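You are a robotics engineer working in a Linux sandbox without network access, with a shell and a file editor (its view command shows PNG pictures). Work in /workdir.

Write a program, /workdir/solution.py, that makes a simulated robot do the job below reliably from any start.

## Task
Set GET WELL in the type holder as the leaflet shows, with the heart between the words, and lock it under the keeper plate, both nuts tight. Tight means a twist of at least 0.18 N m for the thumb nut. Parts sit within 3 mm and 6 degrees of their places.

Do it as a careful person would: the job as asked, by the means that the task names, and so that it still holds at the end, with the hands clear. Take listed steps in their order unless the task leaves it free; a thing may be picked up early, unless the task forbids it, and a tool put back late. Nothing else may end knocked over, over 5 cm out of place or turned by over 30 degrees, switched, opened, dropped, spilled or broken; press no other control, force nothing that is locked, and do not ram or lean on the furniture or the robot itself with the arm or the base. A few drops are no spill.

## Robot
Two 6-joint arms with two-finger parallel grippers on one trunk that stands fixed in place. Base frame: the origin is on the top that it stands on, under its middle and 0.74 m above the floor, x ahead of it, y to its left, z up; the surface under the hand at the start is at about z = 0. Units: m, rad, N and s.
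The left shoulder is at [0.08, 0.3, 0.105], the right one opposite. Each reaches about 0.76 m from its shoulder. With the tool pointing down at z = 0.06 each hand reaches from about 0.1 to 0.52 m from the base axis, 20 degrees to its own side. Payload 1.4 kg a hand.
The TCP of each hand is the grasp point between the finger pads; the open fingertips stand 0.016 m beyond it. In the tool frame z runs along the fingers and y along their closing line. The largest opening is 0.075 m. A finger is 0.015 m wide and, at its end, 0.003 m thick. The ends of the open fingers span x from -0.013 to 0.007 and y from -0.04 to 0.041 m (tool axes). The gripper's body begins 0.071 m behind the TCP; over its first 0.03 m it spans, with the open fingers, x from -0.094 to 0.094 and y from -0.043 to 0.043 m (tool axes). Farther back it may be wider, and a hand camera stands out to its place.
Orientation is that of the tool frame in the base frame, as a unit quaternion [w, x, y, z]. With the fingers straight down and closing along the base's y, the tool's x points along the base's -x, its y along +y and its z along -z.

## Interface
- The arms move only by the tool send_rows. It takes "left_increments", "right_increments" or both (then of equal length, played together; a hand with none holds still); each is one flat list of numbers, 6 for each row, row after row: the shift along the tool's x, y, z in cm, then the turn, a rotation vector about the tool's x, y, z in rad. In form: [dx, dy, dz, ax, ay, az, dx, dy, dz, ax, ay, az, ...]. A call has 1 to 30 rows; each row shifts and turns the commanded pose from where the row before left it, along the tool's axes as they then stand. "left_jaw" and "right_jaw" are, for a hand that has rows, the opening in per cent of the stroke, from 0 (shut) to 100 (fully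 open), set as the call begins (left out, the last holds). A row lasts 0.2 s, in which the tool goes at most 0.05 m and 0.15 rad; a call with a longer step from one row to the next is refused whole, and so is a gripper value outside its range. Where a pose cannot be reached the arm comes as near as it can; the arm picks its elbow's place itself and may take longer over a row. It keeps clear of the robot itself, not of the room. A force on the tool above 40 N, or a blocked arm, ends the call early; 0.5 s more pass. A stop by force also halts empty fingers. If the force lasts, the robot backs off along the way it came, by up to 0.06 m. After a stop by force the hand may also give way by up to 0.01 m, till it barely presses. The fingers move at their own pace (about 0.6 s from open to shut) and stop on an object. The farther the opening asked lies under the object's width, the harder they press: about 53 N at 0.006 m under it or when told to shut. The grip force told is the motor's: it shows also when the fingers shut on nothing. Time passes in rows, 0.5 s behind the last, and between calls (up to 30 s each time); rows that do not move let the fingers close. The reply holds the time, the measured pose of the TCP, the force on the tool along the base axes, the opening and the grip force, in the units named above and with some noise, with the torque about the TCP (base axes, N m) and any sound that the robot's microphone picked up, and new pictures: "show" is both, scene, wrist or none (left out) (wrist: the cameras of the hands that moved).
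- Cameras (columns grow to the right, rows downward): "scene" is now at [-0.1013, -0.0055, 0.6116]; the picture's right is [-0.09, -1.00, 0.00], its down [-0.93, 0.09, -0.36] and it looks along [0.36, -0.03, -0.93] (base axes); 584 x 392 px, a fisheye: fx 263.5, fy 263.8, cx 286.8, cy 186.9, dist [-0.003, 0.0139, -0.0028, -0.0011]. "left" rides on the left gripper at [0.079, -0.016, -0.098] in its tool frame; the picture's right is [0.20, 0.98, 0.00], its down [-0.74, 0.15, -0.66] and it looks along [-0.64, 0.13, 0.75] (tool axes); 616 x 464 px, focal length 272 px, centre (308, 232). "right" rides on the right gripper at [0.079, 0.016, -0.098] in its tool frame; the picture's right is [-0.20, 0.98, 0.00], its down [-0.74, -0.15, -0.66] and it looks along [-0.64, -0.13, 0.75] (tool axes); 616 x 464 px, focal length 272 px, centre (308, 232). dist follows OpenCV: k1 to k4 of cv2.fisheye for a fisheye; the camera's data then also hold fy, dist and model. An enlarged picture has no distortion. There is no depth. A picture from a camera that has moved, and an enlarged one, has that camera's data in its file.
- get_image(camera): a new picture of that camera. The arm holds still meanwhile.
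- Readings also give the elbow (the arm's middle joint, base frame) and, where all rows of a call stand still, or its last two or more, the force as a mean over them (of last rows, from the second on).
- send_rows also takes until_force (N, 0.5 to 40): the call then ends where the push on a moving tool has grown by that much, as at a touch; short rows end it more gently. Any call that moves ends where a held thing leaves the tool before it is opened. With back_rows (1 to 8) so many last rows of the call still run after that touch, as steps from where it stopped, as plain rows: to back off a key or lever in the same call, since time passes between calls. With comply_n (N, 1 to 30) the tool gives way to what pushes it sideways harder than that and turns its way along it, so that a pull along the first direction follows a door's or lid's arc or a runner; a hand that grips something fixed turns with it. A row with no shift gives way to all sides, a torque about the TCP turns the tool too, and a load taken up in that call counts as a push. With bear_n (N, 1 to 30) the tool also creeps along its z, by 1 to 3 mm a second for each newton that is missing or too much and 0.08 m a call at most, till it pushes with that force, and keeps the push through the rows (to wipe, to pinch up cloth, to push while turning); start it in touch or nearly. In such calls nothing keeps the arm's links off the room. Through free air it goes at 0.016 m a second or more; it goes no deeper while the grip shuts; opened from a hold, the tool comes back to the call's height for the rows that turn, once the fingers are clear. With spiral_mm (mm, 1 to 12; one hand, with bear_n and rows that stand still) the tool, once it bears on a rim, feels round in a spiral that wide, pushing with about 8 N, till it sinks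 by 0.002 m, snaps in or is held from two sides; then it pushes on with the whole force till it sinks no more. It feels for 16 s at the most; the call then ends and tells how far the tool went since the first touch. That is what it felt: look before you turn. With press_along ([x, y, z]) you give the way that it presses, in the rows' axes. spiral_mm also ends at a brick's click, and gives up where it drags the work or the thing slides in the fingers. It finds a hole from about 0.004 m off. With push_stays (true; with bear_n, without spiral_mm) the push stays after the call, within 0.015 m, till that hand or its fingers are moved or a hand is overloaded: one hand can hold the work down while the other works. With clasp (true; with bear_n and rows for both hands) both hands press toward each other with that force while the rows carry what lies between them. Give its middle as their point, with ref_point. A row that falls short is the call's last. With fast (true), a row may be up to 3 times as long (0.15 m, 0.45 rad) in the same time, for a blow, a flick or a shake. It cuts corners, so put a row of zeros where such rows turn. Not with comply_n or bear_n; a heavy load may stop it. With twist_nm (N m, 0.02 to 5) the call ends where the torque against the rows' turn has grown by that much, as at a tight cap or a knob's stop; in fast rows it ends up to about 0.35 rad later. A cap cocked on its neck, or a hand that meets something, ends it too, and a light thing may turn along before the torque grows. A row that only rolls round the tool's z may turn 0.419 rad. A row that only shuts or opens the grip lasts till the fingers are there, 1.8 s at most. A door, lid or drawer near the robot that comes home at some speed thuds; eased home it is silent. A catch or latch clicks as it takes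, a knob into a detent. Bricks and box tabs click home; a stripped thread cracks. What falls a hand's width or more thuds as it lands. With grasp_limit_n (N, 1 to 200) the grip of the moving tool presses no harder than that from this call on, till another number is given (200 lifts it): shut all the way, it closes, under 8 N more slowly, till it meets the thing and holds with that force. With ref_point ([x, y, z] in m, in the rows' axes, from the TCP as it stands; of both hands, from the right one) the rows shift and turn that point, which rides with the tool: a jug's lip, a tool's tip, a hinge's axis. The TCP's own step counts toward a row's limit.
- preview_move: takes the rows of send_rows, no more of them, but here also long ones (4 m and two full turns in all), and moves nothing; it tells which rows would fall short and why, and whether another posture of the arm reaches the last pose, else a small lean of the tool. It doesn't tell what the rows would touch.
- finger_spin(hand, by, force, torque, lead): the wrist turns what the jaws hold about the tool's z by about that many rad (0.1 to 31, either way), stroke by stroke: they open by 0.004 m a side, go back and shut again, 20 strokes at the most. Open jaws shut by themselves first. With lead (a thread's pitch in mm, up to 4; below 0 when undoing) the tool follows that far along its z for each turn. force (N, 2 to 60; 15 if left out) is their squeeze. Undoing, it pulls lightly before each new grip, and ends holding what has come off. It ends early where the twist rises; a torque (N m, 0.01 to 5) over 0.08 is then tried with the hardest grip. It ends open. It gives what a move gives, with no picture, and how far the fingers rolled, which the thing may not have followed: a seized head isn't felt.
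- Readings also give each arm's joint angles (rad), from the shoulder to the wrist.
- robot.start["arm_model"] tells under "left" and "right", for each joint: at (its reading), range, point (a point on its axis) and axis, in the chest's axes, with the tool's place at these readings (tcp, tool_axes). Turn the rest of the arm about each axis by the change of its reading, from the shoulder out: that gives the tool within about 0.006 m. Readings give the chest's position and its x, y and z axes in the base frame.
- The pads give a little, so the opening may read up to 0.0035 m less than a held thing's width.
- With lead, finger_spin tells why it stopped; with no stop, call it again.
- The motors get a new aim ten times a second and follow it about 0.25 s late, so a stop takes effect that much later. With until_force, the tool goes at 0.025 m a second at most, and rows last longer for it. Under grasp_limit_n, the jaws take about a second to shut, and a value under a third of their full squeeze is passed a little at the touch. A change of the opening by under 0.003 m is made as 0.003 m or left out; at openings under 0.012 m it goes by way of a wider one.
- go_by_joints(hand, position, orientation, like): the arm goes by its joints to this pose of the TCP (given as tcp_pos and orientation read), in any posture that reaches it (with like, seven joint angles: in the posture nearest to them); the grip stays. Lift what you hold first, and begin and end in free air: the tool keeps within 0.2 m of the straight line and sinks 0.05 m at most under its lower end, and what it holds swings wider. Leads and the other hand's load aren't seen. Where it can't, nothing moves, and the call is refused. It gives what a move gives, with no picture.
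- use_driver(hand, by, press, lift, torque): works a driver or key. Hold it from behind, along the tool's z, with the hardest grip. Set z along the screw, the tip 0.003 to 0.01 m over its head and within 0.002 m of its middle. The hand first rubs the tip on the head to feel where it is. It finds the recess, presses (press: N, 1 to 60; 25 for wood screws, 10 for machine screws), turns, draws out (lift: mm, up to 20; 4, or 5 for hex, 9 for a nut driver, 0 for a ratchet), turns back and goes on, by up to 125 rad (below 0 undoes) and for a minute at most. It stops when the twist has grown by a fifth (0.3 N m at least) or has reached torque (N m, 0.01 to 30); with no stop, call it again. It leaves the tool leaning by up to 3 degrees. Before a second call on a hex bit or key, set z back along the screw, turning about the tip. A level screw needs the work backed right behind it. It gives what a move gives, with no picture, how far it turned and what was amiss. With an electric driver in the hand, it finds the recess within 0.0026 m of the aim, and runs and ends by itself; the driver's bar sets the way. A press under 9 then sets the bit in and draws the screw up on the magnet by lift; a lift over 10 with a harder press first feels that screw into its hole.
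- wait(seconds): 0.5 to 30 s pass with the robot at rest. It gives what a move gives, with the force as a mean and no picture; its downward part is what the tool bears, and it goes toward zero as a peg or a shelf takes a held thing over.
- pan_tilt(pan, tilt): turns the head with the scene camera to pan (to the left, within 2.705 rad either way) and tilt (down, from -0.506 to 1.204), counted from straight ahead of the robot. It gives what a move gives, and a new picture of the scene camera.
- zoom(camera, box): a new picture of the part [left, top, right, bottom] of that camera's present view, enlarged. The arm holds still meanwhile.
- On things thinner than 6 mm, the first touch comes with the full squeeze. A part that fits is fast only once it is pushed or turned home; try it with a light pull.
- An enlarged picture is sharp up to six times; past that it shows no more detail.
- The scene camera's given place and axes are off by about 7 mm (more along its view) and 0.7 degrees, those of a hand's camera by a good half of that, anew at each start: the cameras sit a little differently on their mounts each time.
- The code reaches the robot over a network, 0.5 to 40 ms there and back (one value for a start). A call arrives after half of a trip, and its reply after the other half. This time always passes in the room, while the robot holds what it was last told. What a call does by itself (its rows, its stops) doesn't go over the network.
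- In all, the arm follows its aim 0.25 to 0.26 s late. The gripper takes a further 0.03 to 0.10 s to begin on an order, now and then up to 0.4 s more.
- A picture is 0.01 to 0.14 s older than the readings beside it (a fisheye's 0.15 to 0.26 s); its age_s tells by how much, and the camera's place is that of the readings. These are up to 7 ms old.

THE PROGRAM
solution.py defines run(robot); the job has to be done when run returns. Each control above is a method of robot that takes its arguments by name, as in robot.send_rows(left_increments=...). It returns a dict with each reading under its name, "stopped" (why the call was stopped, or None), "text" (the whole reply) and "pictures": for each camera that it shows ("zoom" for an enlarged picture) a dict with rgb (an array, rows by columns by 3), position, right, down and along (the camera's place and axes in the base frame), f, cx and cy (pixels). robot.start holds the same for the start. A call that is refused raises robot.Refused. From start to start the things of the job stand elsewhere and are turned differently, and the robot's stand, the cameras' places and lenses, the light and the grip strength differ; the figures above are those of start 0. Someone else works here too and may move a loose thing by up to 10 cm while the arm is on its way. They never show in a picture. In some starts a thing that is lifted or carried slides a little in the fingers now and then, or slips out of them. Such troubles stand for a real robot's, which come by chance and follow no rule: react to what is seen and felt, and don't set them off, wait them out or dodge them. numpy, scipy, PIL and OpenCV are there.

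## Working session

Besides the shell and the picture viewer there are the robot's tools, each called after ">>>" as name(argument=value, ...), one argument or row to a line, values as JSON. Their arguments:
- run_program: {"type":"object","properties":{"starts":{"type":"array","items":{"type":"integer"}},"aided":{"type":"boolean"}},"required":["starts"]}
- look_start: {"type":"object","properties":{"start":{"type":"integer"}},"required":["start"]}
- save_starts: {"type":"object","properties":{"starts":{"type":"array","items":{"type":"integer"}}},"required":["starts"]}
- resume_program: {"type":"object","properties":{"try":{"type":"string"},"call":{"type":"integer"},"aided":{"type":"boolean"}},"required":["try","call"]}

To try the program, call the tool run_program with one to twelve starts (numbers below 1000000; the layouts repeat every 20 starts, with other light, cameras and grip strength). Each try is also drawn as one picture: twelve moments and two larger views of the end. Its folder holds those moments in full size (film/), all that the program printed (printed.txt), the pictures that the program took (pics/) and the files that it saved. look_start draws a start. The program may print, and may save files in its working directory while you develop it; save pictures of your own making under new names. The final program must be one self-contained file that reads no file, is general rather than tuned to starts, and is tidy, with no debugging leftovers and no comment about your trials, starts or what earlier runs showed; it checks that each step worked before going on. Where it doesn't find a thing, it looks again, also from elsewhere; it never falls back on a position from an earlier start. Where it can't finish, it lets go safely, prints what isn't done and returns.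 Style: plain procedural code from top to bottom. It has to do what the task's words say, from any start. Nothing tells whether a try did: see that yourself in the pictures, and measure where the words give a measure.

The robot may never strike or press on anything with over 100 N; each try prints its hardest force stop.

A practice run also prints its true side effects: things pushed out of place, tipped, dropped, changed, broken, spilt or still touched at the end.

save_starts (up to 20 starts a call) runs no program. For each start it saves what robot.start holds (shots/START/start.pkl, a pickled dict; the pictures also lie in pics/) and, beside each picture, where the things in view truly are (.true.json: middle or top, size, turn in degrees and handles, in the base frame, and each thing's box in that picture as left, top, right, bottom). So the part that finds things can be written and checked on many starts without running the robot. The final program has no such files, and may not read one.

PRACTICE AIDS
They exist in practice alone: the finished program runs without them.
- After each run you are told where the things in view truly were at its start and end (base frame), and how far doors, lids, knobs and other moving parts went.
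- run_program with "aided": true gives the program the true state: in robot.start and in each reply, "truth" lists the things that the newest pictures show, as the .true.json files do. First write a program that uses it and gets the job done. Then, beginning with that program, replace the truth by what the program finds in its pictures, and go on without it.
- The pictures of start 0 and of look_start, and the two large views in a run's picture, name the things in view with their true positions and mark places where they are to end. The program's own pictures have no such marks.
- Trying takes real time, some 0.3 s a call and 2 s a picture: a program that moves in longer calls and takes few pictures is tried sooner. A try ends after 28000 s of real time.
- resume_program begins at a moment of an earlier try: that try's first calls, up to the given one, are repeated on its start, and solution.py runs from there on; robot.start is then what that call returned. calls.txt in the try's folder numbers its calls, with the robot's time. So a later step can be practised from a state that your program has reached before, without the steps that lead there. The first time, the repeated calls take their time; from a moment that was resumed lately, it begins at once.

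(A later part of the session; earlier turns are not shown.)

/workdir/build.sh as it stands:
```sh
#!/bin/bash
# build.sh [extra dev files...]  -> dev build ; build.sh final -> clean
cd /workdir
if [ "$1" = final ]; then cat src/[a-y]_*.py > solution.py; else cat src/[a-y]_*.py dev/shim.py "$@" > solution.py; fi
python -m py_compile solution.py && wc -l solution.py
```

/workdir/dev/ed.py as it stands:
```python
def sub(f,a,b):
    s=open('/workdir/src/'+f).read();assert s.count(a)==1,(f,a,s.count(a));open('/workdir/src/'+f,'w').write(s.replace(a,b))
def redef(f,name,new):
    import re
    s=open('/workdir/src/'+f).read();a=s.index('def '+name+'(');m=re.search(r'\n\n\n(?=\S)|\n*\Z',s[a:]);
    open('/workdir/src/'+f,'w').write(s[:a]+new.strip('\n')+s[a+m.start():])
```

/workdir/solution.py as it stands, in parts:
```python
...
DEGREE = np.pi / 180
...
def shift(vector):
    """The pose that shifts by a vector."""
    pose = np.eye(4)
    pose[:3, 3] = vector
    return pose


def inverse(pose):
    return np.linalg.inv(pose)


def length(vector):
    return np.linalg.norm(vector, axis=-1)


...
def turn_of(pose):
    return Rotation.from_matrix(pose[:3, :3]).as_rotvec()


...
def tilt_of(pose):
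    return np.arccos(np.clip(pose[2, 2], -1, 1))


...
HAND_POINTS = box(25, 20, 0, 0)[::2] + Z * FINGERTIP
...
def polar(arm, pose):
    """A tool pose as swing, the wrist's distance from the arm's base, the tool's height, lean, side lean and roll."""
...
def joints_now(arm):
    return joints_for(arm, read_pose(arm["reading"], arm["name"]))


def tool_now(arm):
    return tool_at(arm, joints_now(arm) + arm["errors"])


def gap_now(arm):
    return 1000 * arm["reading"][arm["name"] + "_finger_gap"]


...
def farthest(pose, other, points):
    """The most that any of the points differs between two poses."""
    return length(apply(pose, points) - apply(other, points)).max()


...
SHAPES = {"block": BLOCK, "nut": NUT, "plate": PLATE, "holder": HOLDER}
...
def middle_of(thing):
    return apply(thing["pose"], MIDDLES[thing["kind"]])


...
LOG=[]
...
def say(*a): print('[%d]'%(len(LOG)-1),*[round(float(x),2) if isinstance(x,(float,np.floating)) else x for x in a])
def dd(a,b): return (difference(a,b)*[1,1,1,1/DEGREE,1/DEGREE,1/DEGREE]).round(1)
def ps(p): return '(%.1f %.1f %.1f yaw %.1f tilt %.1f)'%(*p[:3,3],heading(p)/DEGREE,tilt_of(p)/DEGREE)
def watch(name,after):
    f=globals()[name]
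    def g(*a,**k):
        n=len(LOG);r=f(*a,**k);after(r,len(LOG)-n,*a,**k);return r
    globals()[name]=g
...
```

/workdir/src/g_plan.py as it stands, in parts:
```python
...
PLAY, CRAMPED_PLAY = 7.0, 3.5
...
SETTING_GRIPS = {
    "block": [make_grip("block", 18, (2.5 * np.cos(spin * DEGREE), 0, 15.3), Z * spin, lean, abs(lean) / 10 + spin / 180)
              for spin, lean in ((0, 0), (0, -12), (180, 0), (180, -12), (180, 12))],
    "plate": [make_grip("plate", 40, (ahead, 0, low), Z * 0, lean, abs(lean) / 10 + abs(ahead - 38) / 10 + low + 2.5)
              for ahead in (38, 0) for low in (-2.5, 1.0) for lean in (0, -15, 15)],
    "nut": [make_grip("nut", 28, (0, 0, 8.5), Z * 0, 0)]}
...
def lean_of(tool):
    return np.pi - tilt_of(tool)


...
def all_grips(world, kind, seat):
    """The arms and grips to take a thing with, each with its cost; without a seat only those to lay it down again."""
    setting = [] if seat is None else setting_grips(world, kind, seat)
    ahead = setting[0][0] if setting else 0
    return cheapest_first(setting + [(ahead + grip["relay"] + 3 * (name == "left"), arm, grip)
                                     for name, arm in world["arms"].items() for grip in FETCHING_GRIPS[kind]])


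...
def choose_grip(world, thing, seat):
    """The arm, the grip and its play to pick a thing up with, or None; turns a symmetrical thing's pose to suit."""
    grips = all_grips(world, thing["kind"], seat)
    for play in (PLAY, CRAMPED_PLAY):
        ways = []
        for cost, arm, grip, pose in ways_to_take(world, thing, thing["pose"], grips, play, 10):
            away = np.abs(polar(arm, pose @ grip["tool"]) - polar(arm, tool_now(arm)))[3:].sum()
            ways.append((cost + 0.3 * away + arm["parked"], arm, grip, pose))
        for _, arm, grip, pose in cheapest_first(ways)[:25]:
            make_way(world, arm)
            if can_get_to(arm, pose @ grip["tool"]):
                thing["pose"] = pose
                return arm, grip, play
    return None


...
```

```bash
cd /workdir/dev && python - <<'E'
from ed import *
sub('g_plan.py','''    grips = all_grips(world, thing["kind"], seat)
    for play in (PLAY, CRAMPED_PLAY):
        ways = []
''','''    centred = all_grips(world, thing["kind"], seat)
    off_centre = [(cost, arm, {**grip, "tool": grip["tool"] @ shift(X * aside)}) for cost, arm, grip in centred for aside in (-5, 5)]
    for grips, play in ((centred, PLAY), (centred, CRAMPED_PLAY), (off_centre, CRAMPED_PLAY)):
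        ways = []
''')
E
cat > w1.py <<'E'
def tn(t): return '%s:%s'%(t['kind'],t['sign'])
def _tl(w): return ['%s%s %.2f/%.2f %s%s%s'%(t['sign'] or t['kind'],'' if tilt_of(t['pose'])<.1 else '/t%d'%(tilt_of(t['pose'])/DEGREE),t['match'],t['merit'],middle_of(t).round().astype(int),'!' if t['seen_by'] else '','T' if t['taken'] else '') for t in w['things'] if t['seat'] is None]
_LT=[]
def _things(w,tag):
    l=_tl(w);new=[x for x in l if x not in _LT];_LT[:]=l
    if new or tag=='survey': say(tag,' | '.join(l if tag=='survey' else new))
watch('survey',lambda r,n,w:(_things(w,'survey'),say('shift',w['scene_shift'][:3,3])))
watch('look_about',lambda r,n,w,a,*k:_things(w,'  about'))
SC=[]
def _sc(name):
    f=globals()[name]
    def g(view,shape,*a,**k):
        r=f(view,shape,*a,**k);SC.append(([n for n in SHAPES if SHAPES[n] is shape]+['?'])[0][0]+'%.2f'%r[1]);return r
    globals()[name]=g
_sc('fit_edges');_sc('search_edges')
def sc(n=4):
    r=' '.join(SC[-n:]);SC.clear();return r
watch('find_holder',lambda r,n,w:say('holder',ps(w['holder']['pose']),n))
watch('choose_grip',lambda r,n,w,t,s:say('grip',tn(t),ps(t['pose']),*(['NONE'] if r is None else [r[0]['name'],'w',r[1]['width'],'set' if any(r[1] is g for g in SETTING_GRIPS[t['kind']]) else 'relay','lean %.0f'%(lean_of(t['pose']@r[1]['tool'])/DEGREE),'play',r[2]]),'calls',n))
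watch('find_again',lambda r,n,w,a,t,v:say(' found',r,tn(t),ps(t['pose']),'s %.2f m %.2f %.2f'%(t.get('score',0),t.get('merit',0),t['match'])))
watch('study',lambda r,n,w,t:say(' studied',tn(t),n))
def hs(t):
    off=inverse(t['grip']['tool'])@inverse(t['held']);return 'held off %s %s'%(off[:3,3].round(1),(turn_of(off)/DEGREE).round(1))
watch('pick_up',lambda r,n,w,a,t,g,p:say(' picked',n,'gap %.1f'%gap_now(a),hs(t),t['seen_held'],sc(3)))
watch('choose_spot',lambda r,n,w,a,s:say(' spot',ps(r)))
watch('lay_down',lambda r,n,w,a,s:say(' laid',n))
def _si(r,n,w,a,s,reach):
    R=w['holder']['pose'][:3,:3];d=r@R
    say('  sight',(d.mean(0) if len(d)>2 else d.ravel()).round(1),'max %.1f'%length(r[:,:2]).max(),hs(a['load']),ps(w['holder']['pose']),sc(3),'F',a['reading'][a['name']+'_force'])
watch('sight',_si)
watch('sits_right',lambda r,n,w,a,t,s:say(' sits',r,tn(t),dd(inverse(w['holder']['pose'])@t['pose'],s),sc(3)))
watch('free_hands',lambda r,n,w:say('freed',w['fallen'] and ps(w['fallen']['pose'])))
watch('fit_arm',lambda r,n,arm,S:say('calibrated',arm['name'],arm['offsets']*1e3,arm['mount'][:3,3],'grid',ps(arm['grid']),len(S)))
watch('turn_nut',lambda r,n,w,a,s,o:say('  turn',r,'h %.1f'%(s[2,3]-11),'T',a['reading'][a['name']+'_ft_torque'],'gf',a['reading'][a['name']+'_gripper_force'],'roll %.2f'%polar(a,tool_now(a))[5]))
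watch('draw_tight',lambda r,n,w,a,s:say('  tight',r,n,'h %.1f'%(s[2,3]-11),[e[2][a['name']+'_ft_torque'][2] for e in LOG[-n:]]))
MV=[]
watch('move_to',lambda r,n,a,t,within=1.0,points=HAND_POINTS,**k:(MV.append(n),say('   move_to off',n,'%.1f/%.1f'%(farthest(tool_now(a),t,points),within),'elbow %.2f'%joints_now(a)[2]) if farthest(tool_now(a),t,points)>within+1 else 0))
E
cd .. && ./build.sh dev/w1.py && python -m pyflakes solution.py 2>&1 | head
```

```text
2105 solution.py
python3.13: No module named pyflakes
```

>>> run_program(
  starts=[22,26,28,30,21,33],
)

```text
start 22: the program ran to its end; ended at 93 s after 55 calls; force stops 0; side effects: none; picture: runs/019_start22/film.png
truly, at the start (base frame, m): type holder middle [0.31, -0.066, 0.026], turned -84.0 degrees; letter g block middle [0.163, 0.115, 0.013], turned -104.0 degrees; letter e block middle [0.162, -0.291, 0.013], turned 30.0 degrees; letter t block middle [0.285, 0.286, 0.019], turned 159.0 degrees; heart block middle [0.302, -0.433, 0.019], turned -85.0 degrees; letter w block middle [0.521, 0.003, 0.019], turned 20.0 degrees; letter e block middle [0.214, 0.174, 0.019], turned -61.0 degrees; letter l block middle [0.275, -0.373, 0.019], turned -105.0 degrees; letter l block middle [0.381, 0.261, 0.019], turned 166.0 degrees; keeper plate middle [0.425, -0.08, 0.018], turned -90.0 degrees; thumb nut middle [0.395, 0.19, 0.015], turned -90.0 degrees; thumb nut middle [0.395, -0.35, 0.015], turned -90.0 degrees; letter c block middle [0.32, -0.28, 0.019], turned -83.0 degrees; letter f block middle [0.32, 0.12, 0.019], turned -90.0 degrees; gingham middle [0.298, 0.464, 0.024], its own corners [[0.328, 0.561, 0.003], [0.226, 0.501, 0.001], [0.268, 0.524, 0.027], [0.417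, 0.381, 0.001]], 22% lying open; plate rest middle [0.425, -0.08, 0.011], turned -90.0 degrees
truly, at the end (base frame, m): type holder middle [0.31, -0.066, 0.026], turned -84.0 degrees; letter g block middle [0.163, 0.115, 0.013], turned -104.0 degrees; letter e block middle [0.162, -0.291, 0.013], turned 30.0 degrees; letter t block middle [0.285, 0.286, 0.019], turned 159.0 degrees; letter w block middle [0.521, 0.003, 0.019], turned 20.0 degrees; letter e block middle [0.214, 0.174, 0.019], turned -61.0 degrees; letter l block middle [0.381, 0.261, 0.019], turned 166.0 degrees; keeper plate middle [0.425, -0.08, 0.018], turned -90.0 degrees; thumb nut middle [0.395, 0.19, 0.015], turned -90.0 degrees; thumb nut middle [0.395, -0.35, 0.015], turned -90.0 degrees; plate rest middle [0.425, -0.08, 0.011], turned -90.0 degrees; letter f block middle [0.32, 0.12, 0.019], turned -90.0 degrees; gingham middle [0.298, 0.464, 0.024], its own corners [[0.328, 0.561, 0.003], [0.226, 0.501, 0.001], [0.268, 0.524, 0.027], [0.417, 0.381, 0.001]], 22% lying open; project board middle [0.475, -0.08, 0.003], turned -90.0 degrees; letter c block middle [0.32, -0.28, 0.019], turned -83.0 degrees; leaflet middle [0.656, -0.08, 0.139], turned -90.0 degrees

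start 26: the program ran to its end; ended at 83 s after 50 calls; force stops 0; side effects: none; picture: runs/019_start26/film.png
truly, at the start (base frame, m): type holder middle [0.294, -0.201, 0.026], turned 103.0 degrees; letter g block middle [0.124, 0.055, 0.013], turned 87.0 degrees; letter t block middle [0.201, 0.103, 0.019], turned 128.0 degrees; letter w block middle [0.486, -0.212, 0.019], turned 83.0 degrees; letter e block middle [0.311, 0.028, 0.019], turned -165.0 degrees; letter l block middle [0.269, -0.568, 0.019], turned 56.0 degrees; letter l block middle [0.367, 0.113, 0.019], turned -138.0 degrees; keeper plate middle [0.425, -0.23, 0.018], turned -90.0 degrees; thumb nut middle [0.395, 0.04, 0.015], turned -90.0 degrees; thumb nut middle [0.395, -0.5, 0.015], turned -90.0 degrees; plate rest middle [0.425, -0.23, 0.011], turned -90.0 degrees; gingham middle [0.298, 0.314, 0.024], its own corners [[0.328, 0.411, 0.003], [0.226, 0.351, 0.001], [0.268, 0.374, 0.027], [0.417, 0.231, 0.001]], 22% lying open; project board middle [0.475, -0.23, 0.003], turned -90.0 degrees; letter c block middle [0.32, -0.43, 0.019], turned -83.0 degrees; leaflet middle [0.656, -0.23, 0.139], turned -90.0 degrees; letter f block middle [0.32, -0.03, 0.019], turned -90.0 degrees
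truly, at the end (base frame, m): type holder middle [0.294, -0.201, 0.026], turned 103.0 degrees; letter g block middle [0.124, 0.055, 0.013], turned 87.0 degrees; letter t block middle [0.201, 0.103, 0.019], turned 128.0 degrees; letter w block middle [0.486, -0.212, 0.019], turned 83.0 degrees; letter e block middle [0.311, 0.028, 0.019], turned -165.0 degrees; letter l block middle [0.367, 0.113, 0.019], turned -138.0 degrees; keeper plate middle [0.425, -0.23, 0.018], turned -90.0 degrees; thumb nut middle [0.395, 0.04, 0.015], turned -90.0 degrees; thumb nut middle [0.395, -0.5, 0.015], turned -90.0 degrees; plate rest middle [0.425, -0.23, 0.011], turned -90.0 degrees; letter f block middle [0.32, -0.03, 0.019], turned -90.0 degrees; project board middle [0.475, -0.23, 0.003], turned -90.0 degrees; gingham middle [0.298, 0.314, 0.024], its own corners [[0.328, 0.411, 0.003], [0.226, 0.351, 0.001], [0.268, 0.374, 0.027], [0.417, 0.231, 0.001]], 22% lying open; letter c block middle [0.32, -0.43, 0.019], turned -83.0 degrees; leaflet middle [0.656, -0.23, 0.139], turned -90.0 degrees

start 28: the program ran to its end; ended at 82 s after 50 calls; force stops 0; side effects: none; picture: runs/019_start28/film.png
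truly, at the start (base frame, m): type holder middle [0.309, -0.176, 0.026], turned -97.0 degrees; letter g block middle [0.194, 0.214, 0.019], turned 112.0 degrees; letter e block middle [0.358, -0.463, 0.019], turned -79.0 degrees; letter t block middle [0.143, 0.051, 0.013], turned -54.0 degrees; letter w block middle [0.5, -0.338, 0.019], turned -147.0 degrees; letter e block middle [0.168, 0.142, 0.008], turned -30.0 degrees; letter l block middle [0.324, 0.023, 0.019], turned -86.0 degrees; keeper plate middle [0.425, -0.13, 0.018], turned -90.0 degrees; thumb nut middle [0.395, 0.14, 0.015], turned -90.0 degrees; thumb nut middle [0.395, -0.4, 0.015], turned -90.0 degrees; letter c block middle [0.32, -0.33, 0.019], turned -83.0 degrees; gingham middle [0.298, 0.414, 0.024], its own corners [[0.328, 0.511, 0.003], [0.226, 0.451, 0.001], [0.268, 0.474, 0.027], [0.417, 0.331, 0.001]], 22% lying open; plate rest middle [0.425, -0.13, 0.011], turned -90.0 degrees; project board middle [0.475, -0.13, 0.003], turned -90.0 degrees; letter f block middle [0.32, 0.07, 0.019], turned -90.0 degrees; leaflet middle [0.656, -0.13, 0.139], turned -90.0 degrees
truly, at the end (base frame, m): type holder middle [0.309, -0.176, 0.026], turned -97.0 degrees; letter g block middle [0.194, 0.214, 0.019], turned 112.0 degrees; letter e block middle [0.358, -0.463, 0.019], turned -79.0 degrees; letter t block middle [0.143, 0.051, 0.013], turned -54.0 degrees; letter w block middle [0.5, -0.338, 0.019], turned -147.0 degrees; letter e block middle [0.168, 0.142, 0.008], turned -30.0 degrees; letter l block middle [0.172, -0.342, 0.013], turned -82.0 degrees; letter l block middle [0.324, 0.023, 0.019], turned -86.0 degrees; keeper plate middle [0.425, -0.13, 0.018], turned -90.0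 degrees; thumb nut middle [0.395, 0.14, 0.015], turned -90.0 degrees; thumb nut middle [0.395, -0.4, 0.015], turned -90.0 degrees; plate rest middle [0.425, -0.13, 0.011], turned -90.0 degrees; project board middle [0.475, -0.13, 0.003], turned -90.0 degrees; gingham middle [0.298, 0.414, 0.024], its own corners [[0.328, 0.511, 0.003], [0.226, 0.451, 0.001], [0.268, 0.474, 0.027], [0.417, 0.331, 0.001]], 22% lying open; letter c block middle [0.32, -0.33, 0.019], turned -83.0 degrees; letter f block middle [0.32, 0.07, 0.019], turned -90.0 degrees

start 30: the program ran to its end; ended at 83 s after 50 calls; force stops 0; side effects: none; picture: runs/019_start30/film.png
truly, at the start (base frame, m): type holder middle [0.236, -0.177, 0.026], turned -82.0 degrees; letter g block middle [0.166, 0.108, 0.019], turned -9.0 degrees; letter e block middle [0.283, -0.428, 0.019], turned -84.0 degrees; letter t block middle [0.124, 0.146, 0.017], turned -71.0 degrees; letter w block middle [0.469, -0.13, 0.019], turned 120.0 degrees; letter e block middle [0.413, 0.184, 0.019], turned 46.0 degrees; letter l block middle [0.343, -0.469, 0.019], turned 159.0 degrees; letter l block middle [0.312, 0.187, 0.019], turned -64.0 degrees; keeper plate middle [0.373, -0.141, 0.018], turned -89.0 degrees; thumb nut middle [0.337, 0.128, 0.015], turned -89.0 degrees; thumb nut middle [0.349, -0.411, 0.015], turned -89.0 degrees; letter c block middle [0.273, -0.343, 0.019], turned -82.0 degrees; plate rest middle [0.373, -0.141, 0.011], turned -89.0 degrees; project board middle [0.423, -0.14, 0.003], turned -89.0 degrees; gingham middle [0.248, 0.414, 0.024], its own corners [[0.278, 0.511, 0.003], [0.176, 0.451, 0.001], [0.218, 0.474, 0.027], [0.367, 0.331, 0.001]],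 22% lying open; leaflet middle [0.604, -0.136, 0.139], turned -89.0 degrees
truly, at the end (base frame, m): type holder middle [0.236, -0.177, 0.026], turned -82.0 degrees; letter g block middle [0.166, 0.108, 0.019], turned -9.0 degrees; letter e block middle [0.283, -0.428, 0.019], turned -84.0 degrees; letter t block middle [0.124, 0.146, 0.017], turned -71.0 degrees; letter w block middle [0.469, -0.13, 0.019], turned 120.0 degrees; letter e block middle [0.413, 0.184, 0.019], turned 46.0 degrees; letter l block middle [0.343, -0.469, 0.019], turned 159.0 degrees; letter l block middle [0.312, 0.187, 0.019], turned -64.0 degrees; keeper plate middle [0.373, -0.141, 0.018], turned -89.0 degrees; thumb nut middle [0.337, 0.128, 0.015], turned -89.0 degrees; thumb nut middle [0.349, -0.411, 0.015], turned -89.0 degrees; plate rest middle [0.373, -0.141, 0.011], turned -89.0 degrees; gingham middle [0.248, 0.414, 0.024], its own corners [[0.278, 0.511, 0.003], [0.176, 0.451, 0.001], [0.218, 0.474, 0.027], [0.367, 0.331, 0.001]], 22% lying open; project board middle [0.423, -0.14, 0.003], turned -89.0 degrees; letter c block middle [0.273, -0.343, 0.019], turned -82.0 degrees; letter f block middle [0.264, 0.057, 0.019], turned -89.0 degrees

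start 21: the program ran to its end; ended at 88 s after 52 calls; force stops 0; side effects: none; picture: runs/019_start21/film.png
truly, at the start (base frame, m): type holder middle [0.299, -0.138, 0.026], turned -94.0 degrees; letter g block middle [0.279, 0.192, 0.019], turned 57.0 degrees; letter e block middle [0.383, -0.474, 0.019], turned 2.0 degrees; letter t block middle [0.356, 0.19, 0.019], turned 147.0 degrees; letter w block middle [0.484, -0.154, 0.019], turned 26.0 degrees; letter e block middle [0.449, 0.114, 0.019], turned 170.0 degrees; letter l block middle [0.443, -0.408, 0.019], turned 130.0 degrees; letter l block middle [0.206, 0.164, 0.019], turned 105.0 degrees; keeper plate middle [0.418, -0.145, 0.018], turned -94.0 degrees; thumb nut middle [0.405, 0.126, 0.015], turned -94.0 degrees; thumb nut middle [0.372, -0.413, 0.015], turned -94.0 degrees; letter c block middle [0.301, -0.338, 0.019], turned -87.0 degrees; gingham middle [0.298, 0.414, 0.024], its own corners [[0.328, 0.511, 0.003], [0.226, 0.451, 0.001], [0.268, 0.474, 0.027], [0.417, 0.331, 0.001]], 22% lying open; plate rest middle [0.418, -0.145, 0.011], turned -94.0 degrees; project board middle [0.468, -0.148, 0.003], turned -94.0 degrees; letter f block middle [0.326, 0.061, 0.019], turned -94.0 degrees
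truly, at the end (base frame, m): type holder middle [0.299, -0.138, 0.026], turned -94.0 degrees; letter g block middle [0.279, 0.192, 0.019], turned 57.0 degrees; letter e block middle [0.383, -0.474, 0.019], turned 2.0 degrees; letter t block middle [0.356, 0.19, 0.019], turned 147.0 degrees; letter w block middle [0.484, -0.154, 0.019], turned 26.0 degrees; letter e block middle [0.449, 0.114, 0.019], turned 170.0 degrees; letter l block middle [0.443, -0.408, 0.019], turned 130.0 degrees; letter l block middle [0.206, 0.164, 0.019], turned 105.0 degrees; keeper plate middle [0.418, -0.145, 0.018], turned -94.0 degrees; thumb nut middle [0.405, 0.126, 0.015], turned -94.0 degrees; thumb nut middle [0.372, -0.413, 0.015], turned -94.0 degrees; plate rest middle [0.418, -0.145, 0.011], turned -94.0 degrees; letter f block middle [0.326, 0.061, 0.019], turned -94.0 degrees; gingham middle [0.298, 0.414, 0.024], its own corners [[0.328, 0.511, 0.003], [0.226, 0.451, 0.001], [0.268, 0.474, 0.027], [0.417, 0.331, 0.001]], 22% lying open; project board middle [0.468, -0.148, 0.003], turned -94.0 degrees; letter c block middle [0.301, -0.338, 0.019], turned -87.0 degrees

start 33: the program ran to its end; ended at 85 s after 51 calls; force stops 0; side effects: none; picture: runs/019_start33/film.png
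truly, at the start (base frame, m): type holder middle [0.305, -0.08, 0.026], turned -90.0 degrees; letter g block middle [0.199, 0.191, 0.019], turned 29.0 degrees; letter t block middle [0.212, 0.144, 0.019], turned -96.0 degrees; heart block middle [0.228, -0.353, 0.019], turned 128.0 degrees; letter w block middle [0.466, -0.234, 0.019], turned -89.0 degrees; letter e block middle [0.399, 0.249, 0.019], turned -18.0 degrees; letter l block middle [0.165, -0.279, 0.013], turned -122.0 degrees; letter l block middle [0.315, 0.248, 0.019], turned 160.0 degrees; keeper plate middle [0.425, -0.08, 0.018], turned -90.0 degrees; thumb nut middle [0.395, 0.19, 0.015], turned -90.0 degrees; thumb nut middle [0.395, -0.35, 0.015], turned -90.0 degrees; letter c block middle [0.32, -0.28, 0.019], turned -83.0 degrees; letter f block middle [0.32, 0.12, 0.019], turned -90.0 degrees; gingham middle [0.298, 0.464, 0.024], its own corners [[0.328, 0.561, 0.003], [0.226, 0.501, 0.001], [0.268, 0.524, 0.027], [0.417, 0.381, 0.001]], 22% lying open; plate rest middle [0.425, -0.08, 0.011], turned -90.0 degrees; project board middle [0.475, -0.08, 0.003], turned -90.0 degrees
truly, at the end (base frame, m): type holder middle [0.305, -0.08, 0.026], turned -90.0 degrees; letter g block middle [0.199, 0.191, 0.019], turned 29.0 degrees; letter t block middle [0.212, 0.144, 0.019], turned -96.0 degrees; letter w block middle [0.466, -0.234, 0.019], turned -89.0 degrees; letter e block middle [0.399, 0.249, 0.019], turned -18.0 degrees; letter l block middle [0.165, -0.279, 0.013], turned -122.0 degrees; letter l block middle [0.315, 0.248, 0.019], turned 160.0 degrees; keeper plate middle [0.425, -0.08, 0.018], turned -90.0 degrees; thumb nut middle [0.395, 0.19, 0.015], turned -90.0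 degrees; thumb nut middle [0.395, -0.35, 0.015], turned -90.0 degrees; plate rest middle [0.425, -0.08, 0.011], turned -90.0 degrees; letter f block middle [0.32, 0.12, 0.019], turned -90.0 degrees; gingham middle [0.298, 0.464, 0.024], its own corners [[0.328, 0.561, 0.003], [0.226, 0.501, 0.001], [0.268, 0.524, 0.027], [0.417, 0.381, 0.001]], 22% lying open; project board middle [0.475, -0.08, 0.003], turned -90.0 degrees; letter c block middle [0.32, -0.28, 0.019], turned -83.0 degrees; leaflet middle [0.656, -0.08, 0.139], turned -90.0 degrees
```

```bash
cd /workdir; ls runs | tail -20; grep -v '^$' runs/019_start22/printed.txt | head -60
```

```text
009_start8
010_start3
010_start6
011_start3
012_start3
013_start3
014_start3
015_start3
016_start3
017_start3
018_start22
018_start26
018_start28
018_start30
019_start21
019_start22
019_start26
019_start28
019_start30
019_start33
[18] calibrated left [  0.    -5.22   6.33   3.64 -16.5  -13.42] [ 78.6  -12.5  -94.75] grid (-7.5 19.5 0.0 yaw -0.3 tilt 0.0) 7
[39] calibrated right [  0.    -4.53   7.84  -8.23  -3.43 -51.36] [ 77.71  12.54 -92.96] grid (-3.1 22.4 0.0 yaw 0.0 tilt 0.0) 7
[55] holder (312.1 -63.2 23.1 yaw -83.9 tilt 0.1) 3
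[55] survey holder 0.00/0.00 [312 -63  23]! | plate 0.00/0.00 [424 -77  18] | heart 0.98/2.24 [ 302 -432   18] | L 0.98/2.15 [ 275 -371   19] | E 0.94/1.86 [ 158 -288   14] | E 0.97/2.22 [215 177  20] | G 0.94/2.11 [162 118  16] | nut 0.00/1.79 [ 398 -351   17] | C 0.97/2.17 [ 322 -279   17] | W 0.97/2.17 [526   4  17] | F 0.97/2.14 [323 123  19] | L 0.98/2.22 [385 264  19] | nut 0.00/1.78 [401 194  17] | T 0.98/2.20 [289 290  18]
[55] shift [0.51 6.6  0.  ]
Traceback (most recent call last):
  File "solution.py", line 2057, in run
    try: globals().get('experiment',_run)(Spy(robot))
         ~~~~~~~~~~~~~~~~~~~~~~~~~~~~~~~~^^^^^^^^^^^^
  File "solution.py", line 2022, in run
    work(world)
    ~~~~^^^^^^^
  File "solution.py", line 1999, in work
    do_step(world, kind, sign, seat)
    ~~~~~~~^^^^^^^^^^^^^^^^^^^^^^^^^
  File "solution.py", line 1976, in do_step
    return bring(world, kind, sign, seat)
  File "solution.py", line 1888, in bring
    fetch(world, kind, sign, seat)
    ~~~~~^^^^^^^^^^^^^^^^^^^^^^^^^
  File "solution.py", line 1854, in fetch
    while not candidates(world, kind, sign, seat):
              ~~~~~~~~~~^^^^^^^^^^^^^^^^^^^^^^^^^
  File "solution.py", line 1818, in candidates
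    ranks.append((length(middle_of(thing) - place) + 1000 * (is_doubtful(thing) - thing["taken"]), thing))
                                                             ~~~~~~~~~~~~~~~~~~~^~~~~~~~~~~~~~~~
TypeError: numpy boolean subtract, the `-` operator, is not supported, use the bitwise_xor, the `^` operator, or the logical_xor function instead.
calls 56 cpu 8
```

```bash
cd /workdir; wc -l src/* dev/shim.py dev/w1.py; cat build.sh; cat dev/w1.py; cat dev/shim.py; cat dev/rp.py
```

```text
    94 src/a_geometry.py
   148 src/b_things.py
   265 src/c_vision.py
   226 src/d_find.py
   327 src/e_arm.py
   198 src/f_survey.py
   215 src/g_plan.py
   553 src/h_task.py
    42 dev/shim.py
    37 dev/w1.py
  2105 total
#!/bin/bash
# build.sh [extra dev files...]  -> dev build ; build.sh final -> clean
cd /workdir
if [ "$1" = final ]; then cat src/[a-y]_*.py > solution.py; else cat src/[a-y]_*.py dev/shim.py "$@" > solution.py; fi
python -m py_compile solution.py && wc -l solution.py
def tn(t): return '%s:%s'%(t['kind'],t['sign'])
def _tl(w): return ['%s%s %.2f/%.2f %s%s%s'%(t['sign'] or t['kind'],'' if tilt_of(t['pose'])<.1 else '/t%d'%(tilt_of(t['pose'])/DEGREE),t['match'],t['merit'],middle_of(t).round().astype(int),'!' if t['seen_by'] else '','T' if t['taken'] else '') for t in w['things'] if t['seat'] is None]
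_LT=[]
def _things(w,tag):
    l=_tl(w);new=[x for x in l if x not in _LT];_LT[:]=l
    if new or tag=='survey': say(tag,' | '.join(l if tag=='survey' else new))
watch('survey',lambda r,n,w:(_things(w,'survey'),say('shift',w['scene_shift'][:3,3])))
watch('look_about',lambda r,n,w,a,*k:_things(w,'  about'))
SC=[]
def _sc(name):
    f=globals()[name]
    def g(view,shape,*a,**k):
        r=f(view,shape,*a,**k);SC.append(([n for n in SHAPES if SHAPES[n] is shape]+['?'])[0][0]+'%.2f'%r[1]);return r
    globals()[name]=g
_sc('fit_edges');_sc('search_edges')
def sc(n=4):
    r=' '.join(SC[-n:]);SC.clear();return r
watch('find_holder',lambda r,n,w:say('holder',ps(w['holder']['pose']),n))
watch('choose_grip',lambda r,n,w,t,s:say('grip',tn(t),ps(t['pose']),*(['NONE'] if r is None else [r[0]['name'],'w',r[1]['width'],'set' if any(r[1] is g for g in SETTING_GRIPS[t['kind']]) else 'relay','lean %.0f'%(lean_of(t['pose']@r[1]['tool'])/DEGREE),'play',r[2]]),'calls',n))
watch('find_again',lambda r,n,w,a,t,v:say(' found',r,tn(t),ps(t['pose']),'s %.2f m %.2f %.2f'%(t.get('score',0),t.get('merit',0),t['match'])))
watch('study',lambda r,n,w,t:say(' studied',tn(t),n))
def hs(t):
    off=inverse(t['grip']['tool'])@inverse(t['held']);return 'held off %s %s'%(off[:3,3].round(1),(turn_of(off)/DEGREE).round(1))
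watch('pick_up',lambda r,n,w,a,t,g,p:say(' picked',n,'gap %.1f'%gap_now(a),hs(t),t['seen_held'],sc(3)))
watch('choose_spot',lambda r,n,w,a,s:say(' spot',ps(r)))
watch('lay_down',lambda r,n,w,a,s:say(' laid',n))
def _si(r,n,w,a,s,reach):
    R=w['holder']['pose'][:3,:3];d=r@R
    say('  sight',(d.mean(0) if len(d)>2 else d.ravel()).round(1),'max %.1f'%length(r[:,:2]).max(),hs(a['load']),ps(w['holder']['pose']),sc(3),'F',a['reading'][a['name']+'_force'])
watch('sight',_si)
watch('sits_right',lambda r,n,w,a,t,s:say(' sits',r,tn(t),dd(inverse(w['holder']['pose'])@t['pose'],s),sc(3)))
watch('free_hands',lambda r,n,w:say('freed',w['fallen'] and ps(w['fallen']['pose'])))
watch('fit_arm',lambda r,n,arm,S:say('calibrated',arm['name'],arm['offsets']*1e3,arm['mount'][:3,3],'grid',ps(arm['grid']),len(S)))
watch('turn_nut',lambda r,n,w,a,s,o:say('  turn',r,'h %.1f'%(s[2,3]-11),'T',a['reading'][a['name']+'_ft_torque'],'gf',a['reading'][a['name']+'_gripper_force'],'roll %.2f'%polar(a,tool_now(a))[5]))
watch('draw_tight',lambda r,n,w,a,s:say('  tight',r,n,'h %.1f'%(s[2,3]-11),[e[2][a['name']+'_ft_torque'][2] for e in LOG[-n:]]))
MV=[]
watch('move_to',lambda r,n,a,t,within=1.0,points=HAND_POINTS,**k:(MV.append(n),say('   move_to off',n,'%.1f/%.1f'%(farthest(tool_now(a),t,points),within),'elbow %.2f'%joints_now(a)[2]) if farthest(tool_now(a),t,points)>within+1 else 0))

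# ======== dev shim
import lzma as _lz, pickle as _pk, traceback as _tb, time as _time, base64 as _b64
np.set_printoptions(precision=2,suppress=True,linewidth=170)
LOG=[]
class Spy:
    def __init__(s,robot):
        s.r=robot;s.start=robot.start;s.Refused=robot.Refused;s.keep('start',{},robot.start)
    def keep(s,name,kw,r):
        e={k:v for k,v in r.items() if k!='pictures'};e['pictures']={}
        for c,p in r.get('pictures',{}).items():
            e['pictures'][c]={k:v for k,v in p.items() if k!='rgb'}
        LOG.append((name,kw,e))
    def __getattr__(s,name):
        def f(**kw):
            try: r=getattr(s.r,name)(**kw)
            except s.Refused as x: LOG.append((name,kw,str(x)));raise
            s.keep(name,kw,r);return r
        return f
def say(*a): print('[%d]'%(len(LOG)-1),*[round(float(x),2) if isinstance(x,(float,np.floating)) else x for x in a])
def dd(a,b): return (difference(a,b)*[1,1,1,1/DEGREE,1/DEGREE,1/DEGREE]).round(1)
def ps(p): return '(%.1f %.1f %.1f yaw %.1f tilt %.1f)'%(*p[:3,3],heading(p)/DEGREE,tilt_of(p)/DEGREE)
def watch(name,after):
    f=globals()[name]
    def g(*a,**k):
        n=len(LOG);r=f(*a,**k);after(r,len(LOG)-n,*a,**k);return r
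    globals()[name]=g
_run=globals().get('run')
def run(robot):
    t=_time.process_time()
    try: globals().get('experiment',_run)(Spy(robot))
    except Exception: print(_tb.format_exc())
    finally:
        if 'REPLAY' not in globals(): _pk.dump(_lz.compress(_pk.dumps(LOG)),open('log.pkl','wb'))
        print('calls',len(LOG),'cpu %.0f'%(_time.process_time()-t));print('\n'*3000)
def thaw(robot):
    import zlib
    w=_pk.loads(zlib.decompress(_b64.b64decode(STATE)));w['robot']=robot
    for a in w['arms'].values(): a['robot']=robot
    for t in w['things']:
        for i in t.pop('gi',[]): t['grip']=SETTING_GRIPS[t['kind']][i]
    return w
"""replay: rp(run, upto, code='own'|'new') -> (globals, world); snapshot for resume"""
from dv import *
import io,contextlib,base64,zlib
class Halt(BaseException): pass
class Replay:
    class Refused(Exception): pass
    def __init__(s,L,upto): s.L=L;s.i=0;s.upto=upto;s.start=s.get(0)
    def get(s,i):
        r=s.L[i][2]
        if isinstance(r,str): raise s.Refused(r)
        return {**r,'pictures':{c:pic(s.L,i,c) for c in r['pictures']}}
    def __getattr__(s,name):
        def f(**kw):
            s.i+=1
            if s.i>s.upto or s.i>=len(s.L): raise Halt()
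            assert s.L[s.i][0]==name,(s.i,name,s.L[s.i][0])
            return s.get(s.i)
        return f
def rp(run,upto,hook=None,quiet=True):
    g={'REPLAY':1};exec(compile(open(rundir(run)+'/solution.py').read(),'sol','exec'),g);W=[]
    f=g['make_way'];g['make_way']=lambda w,*a:(W.append(w),f(w,*a))[1]
    if hook: hook(g)
    with contextlib.redirect_stdout(io.StringIO()) if quiet else contextlib.nullcontext():
        try: g['_run'](g['Spy'](Replay(loadlog(run),upto)))
        except Halt: pass
    return g,W[-1]
def freeze(g,w):
    w['robot']=None
    for a in w['arms'].values():
        a['robot']=None;a['reading']={k:v for k,v in a['reading'].items() if k!='pictures'}
    for t in w['things']:
        if 'grip' in t: t['gi']=[i for i,x in enumerate(g['SETTING_GRIPS'][t['kind']]) if x is t['grip']]
    return pickle.dumps(w)
if __name__=='__main__':
    run,upto=sys.argv[1],int(sys.argv[2]);g,w=rp(run,upto);L=loadlog(run)
    for n,a in w['arms'].items():
        v=make_view(pic(L,0,n));a.setdefault('lens',{'f':v['f'],'centre':v['centre'],'size':np.array(v['rgb'].shape[1::-1])})
    open('/workdir/dev/st_%s_%d.py'%(run,upto),'w').write("STATE=%r\n"%base64.b64encode(zlib.compress(freeze(g,w))))
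```

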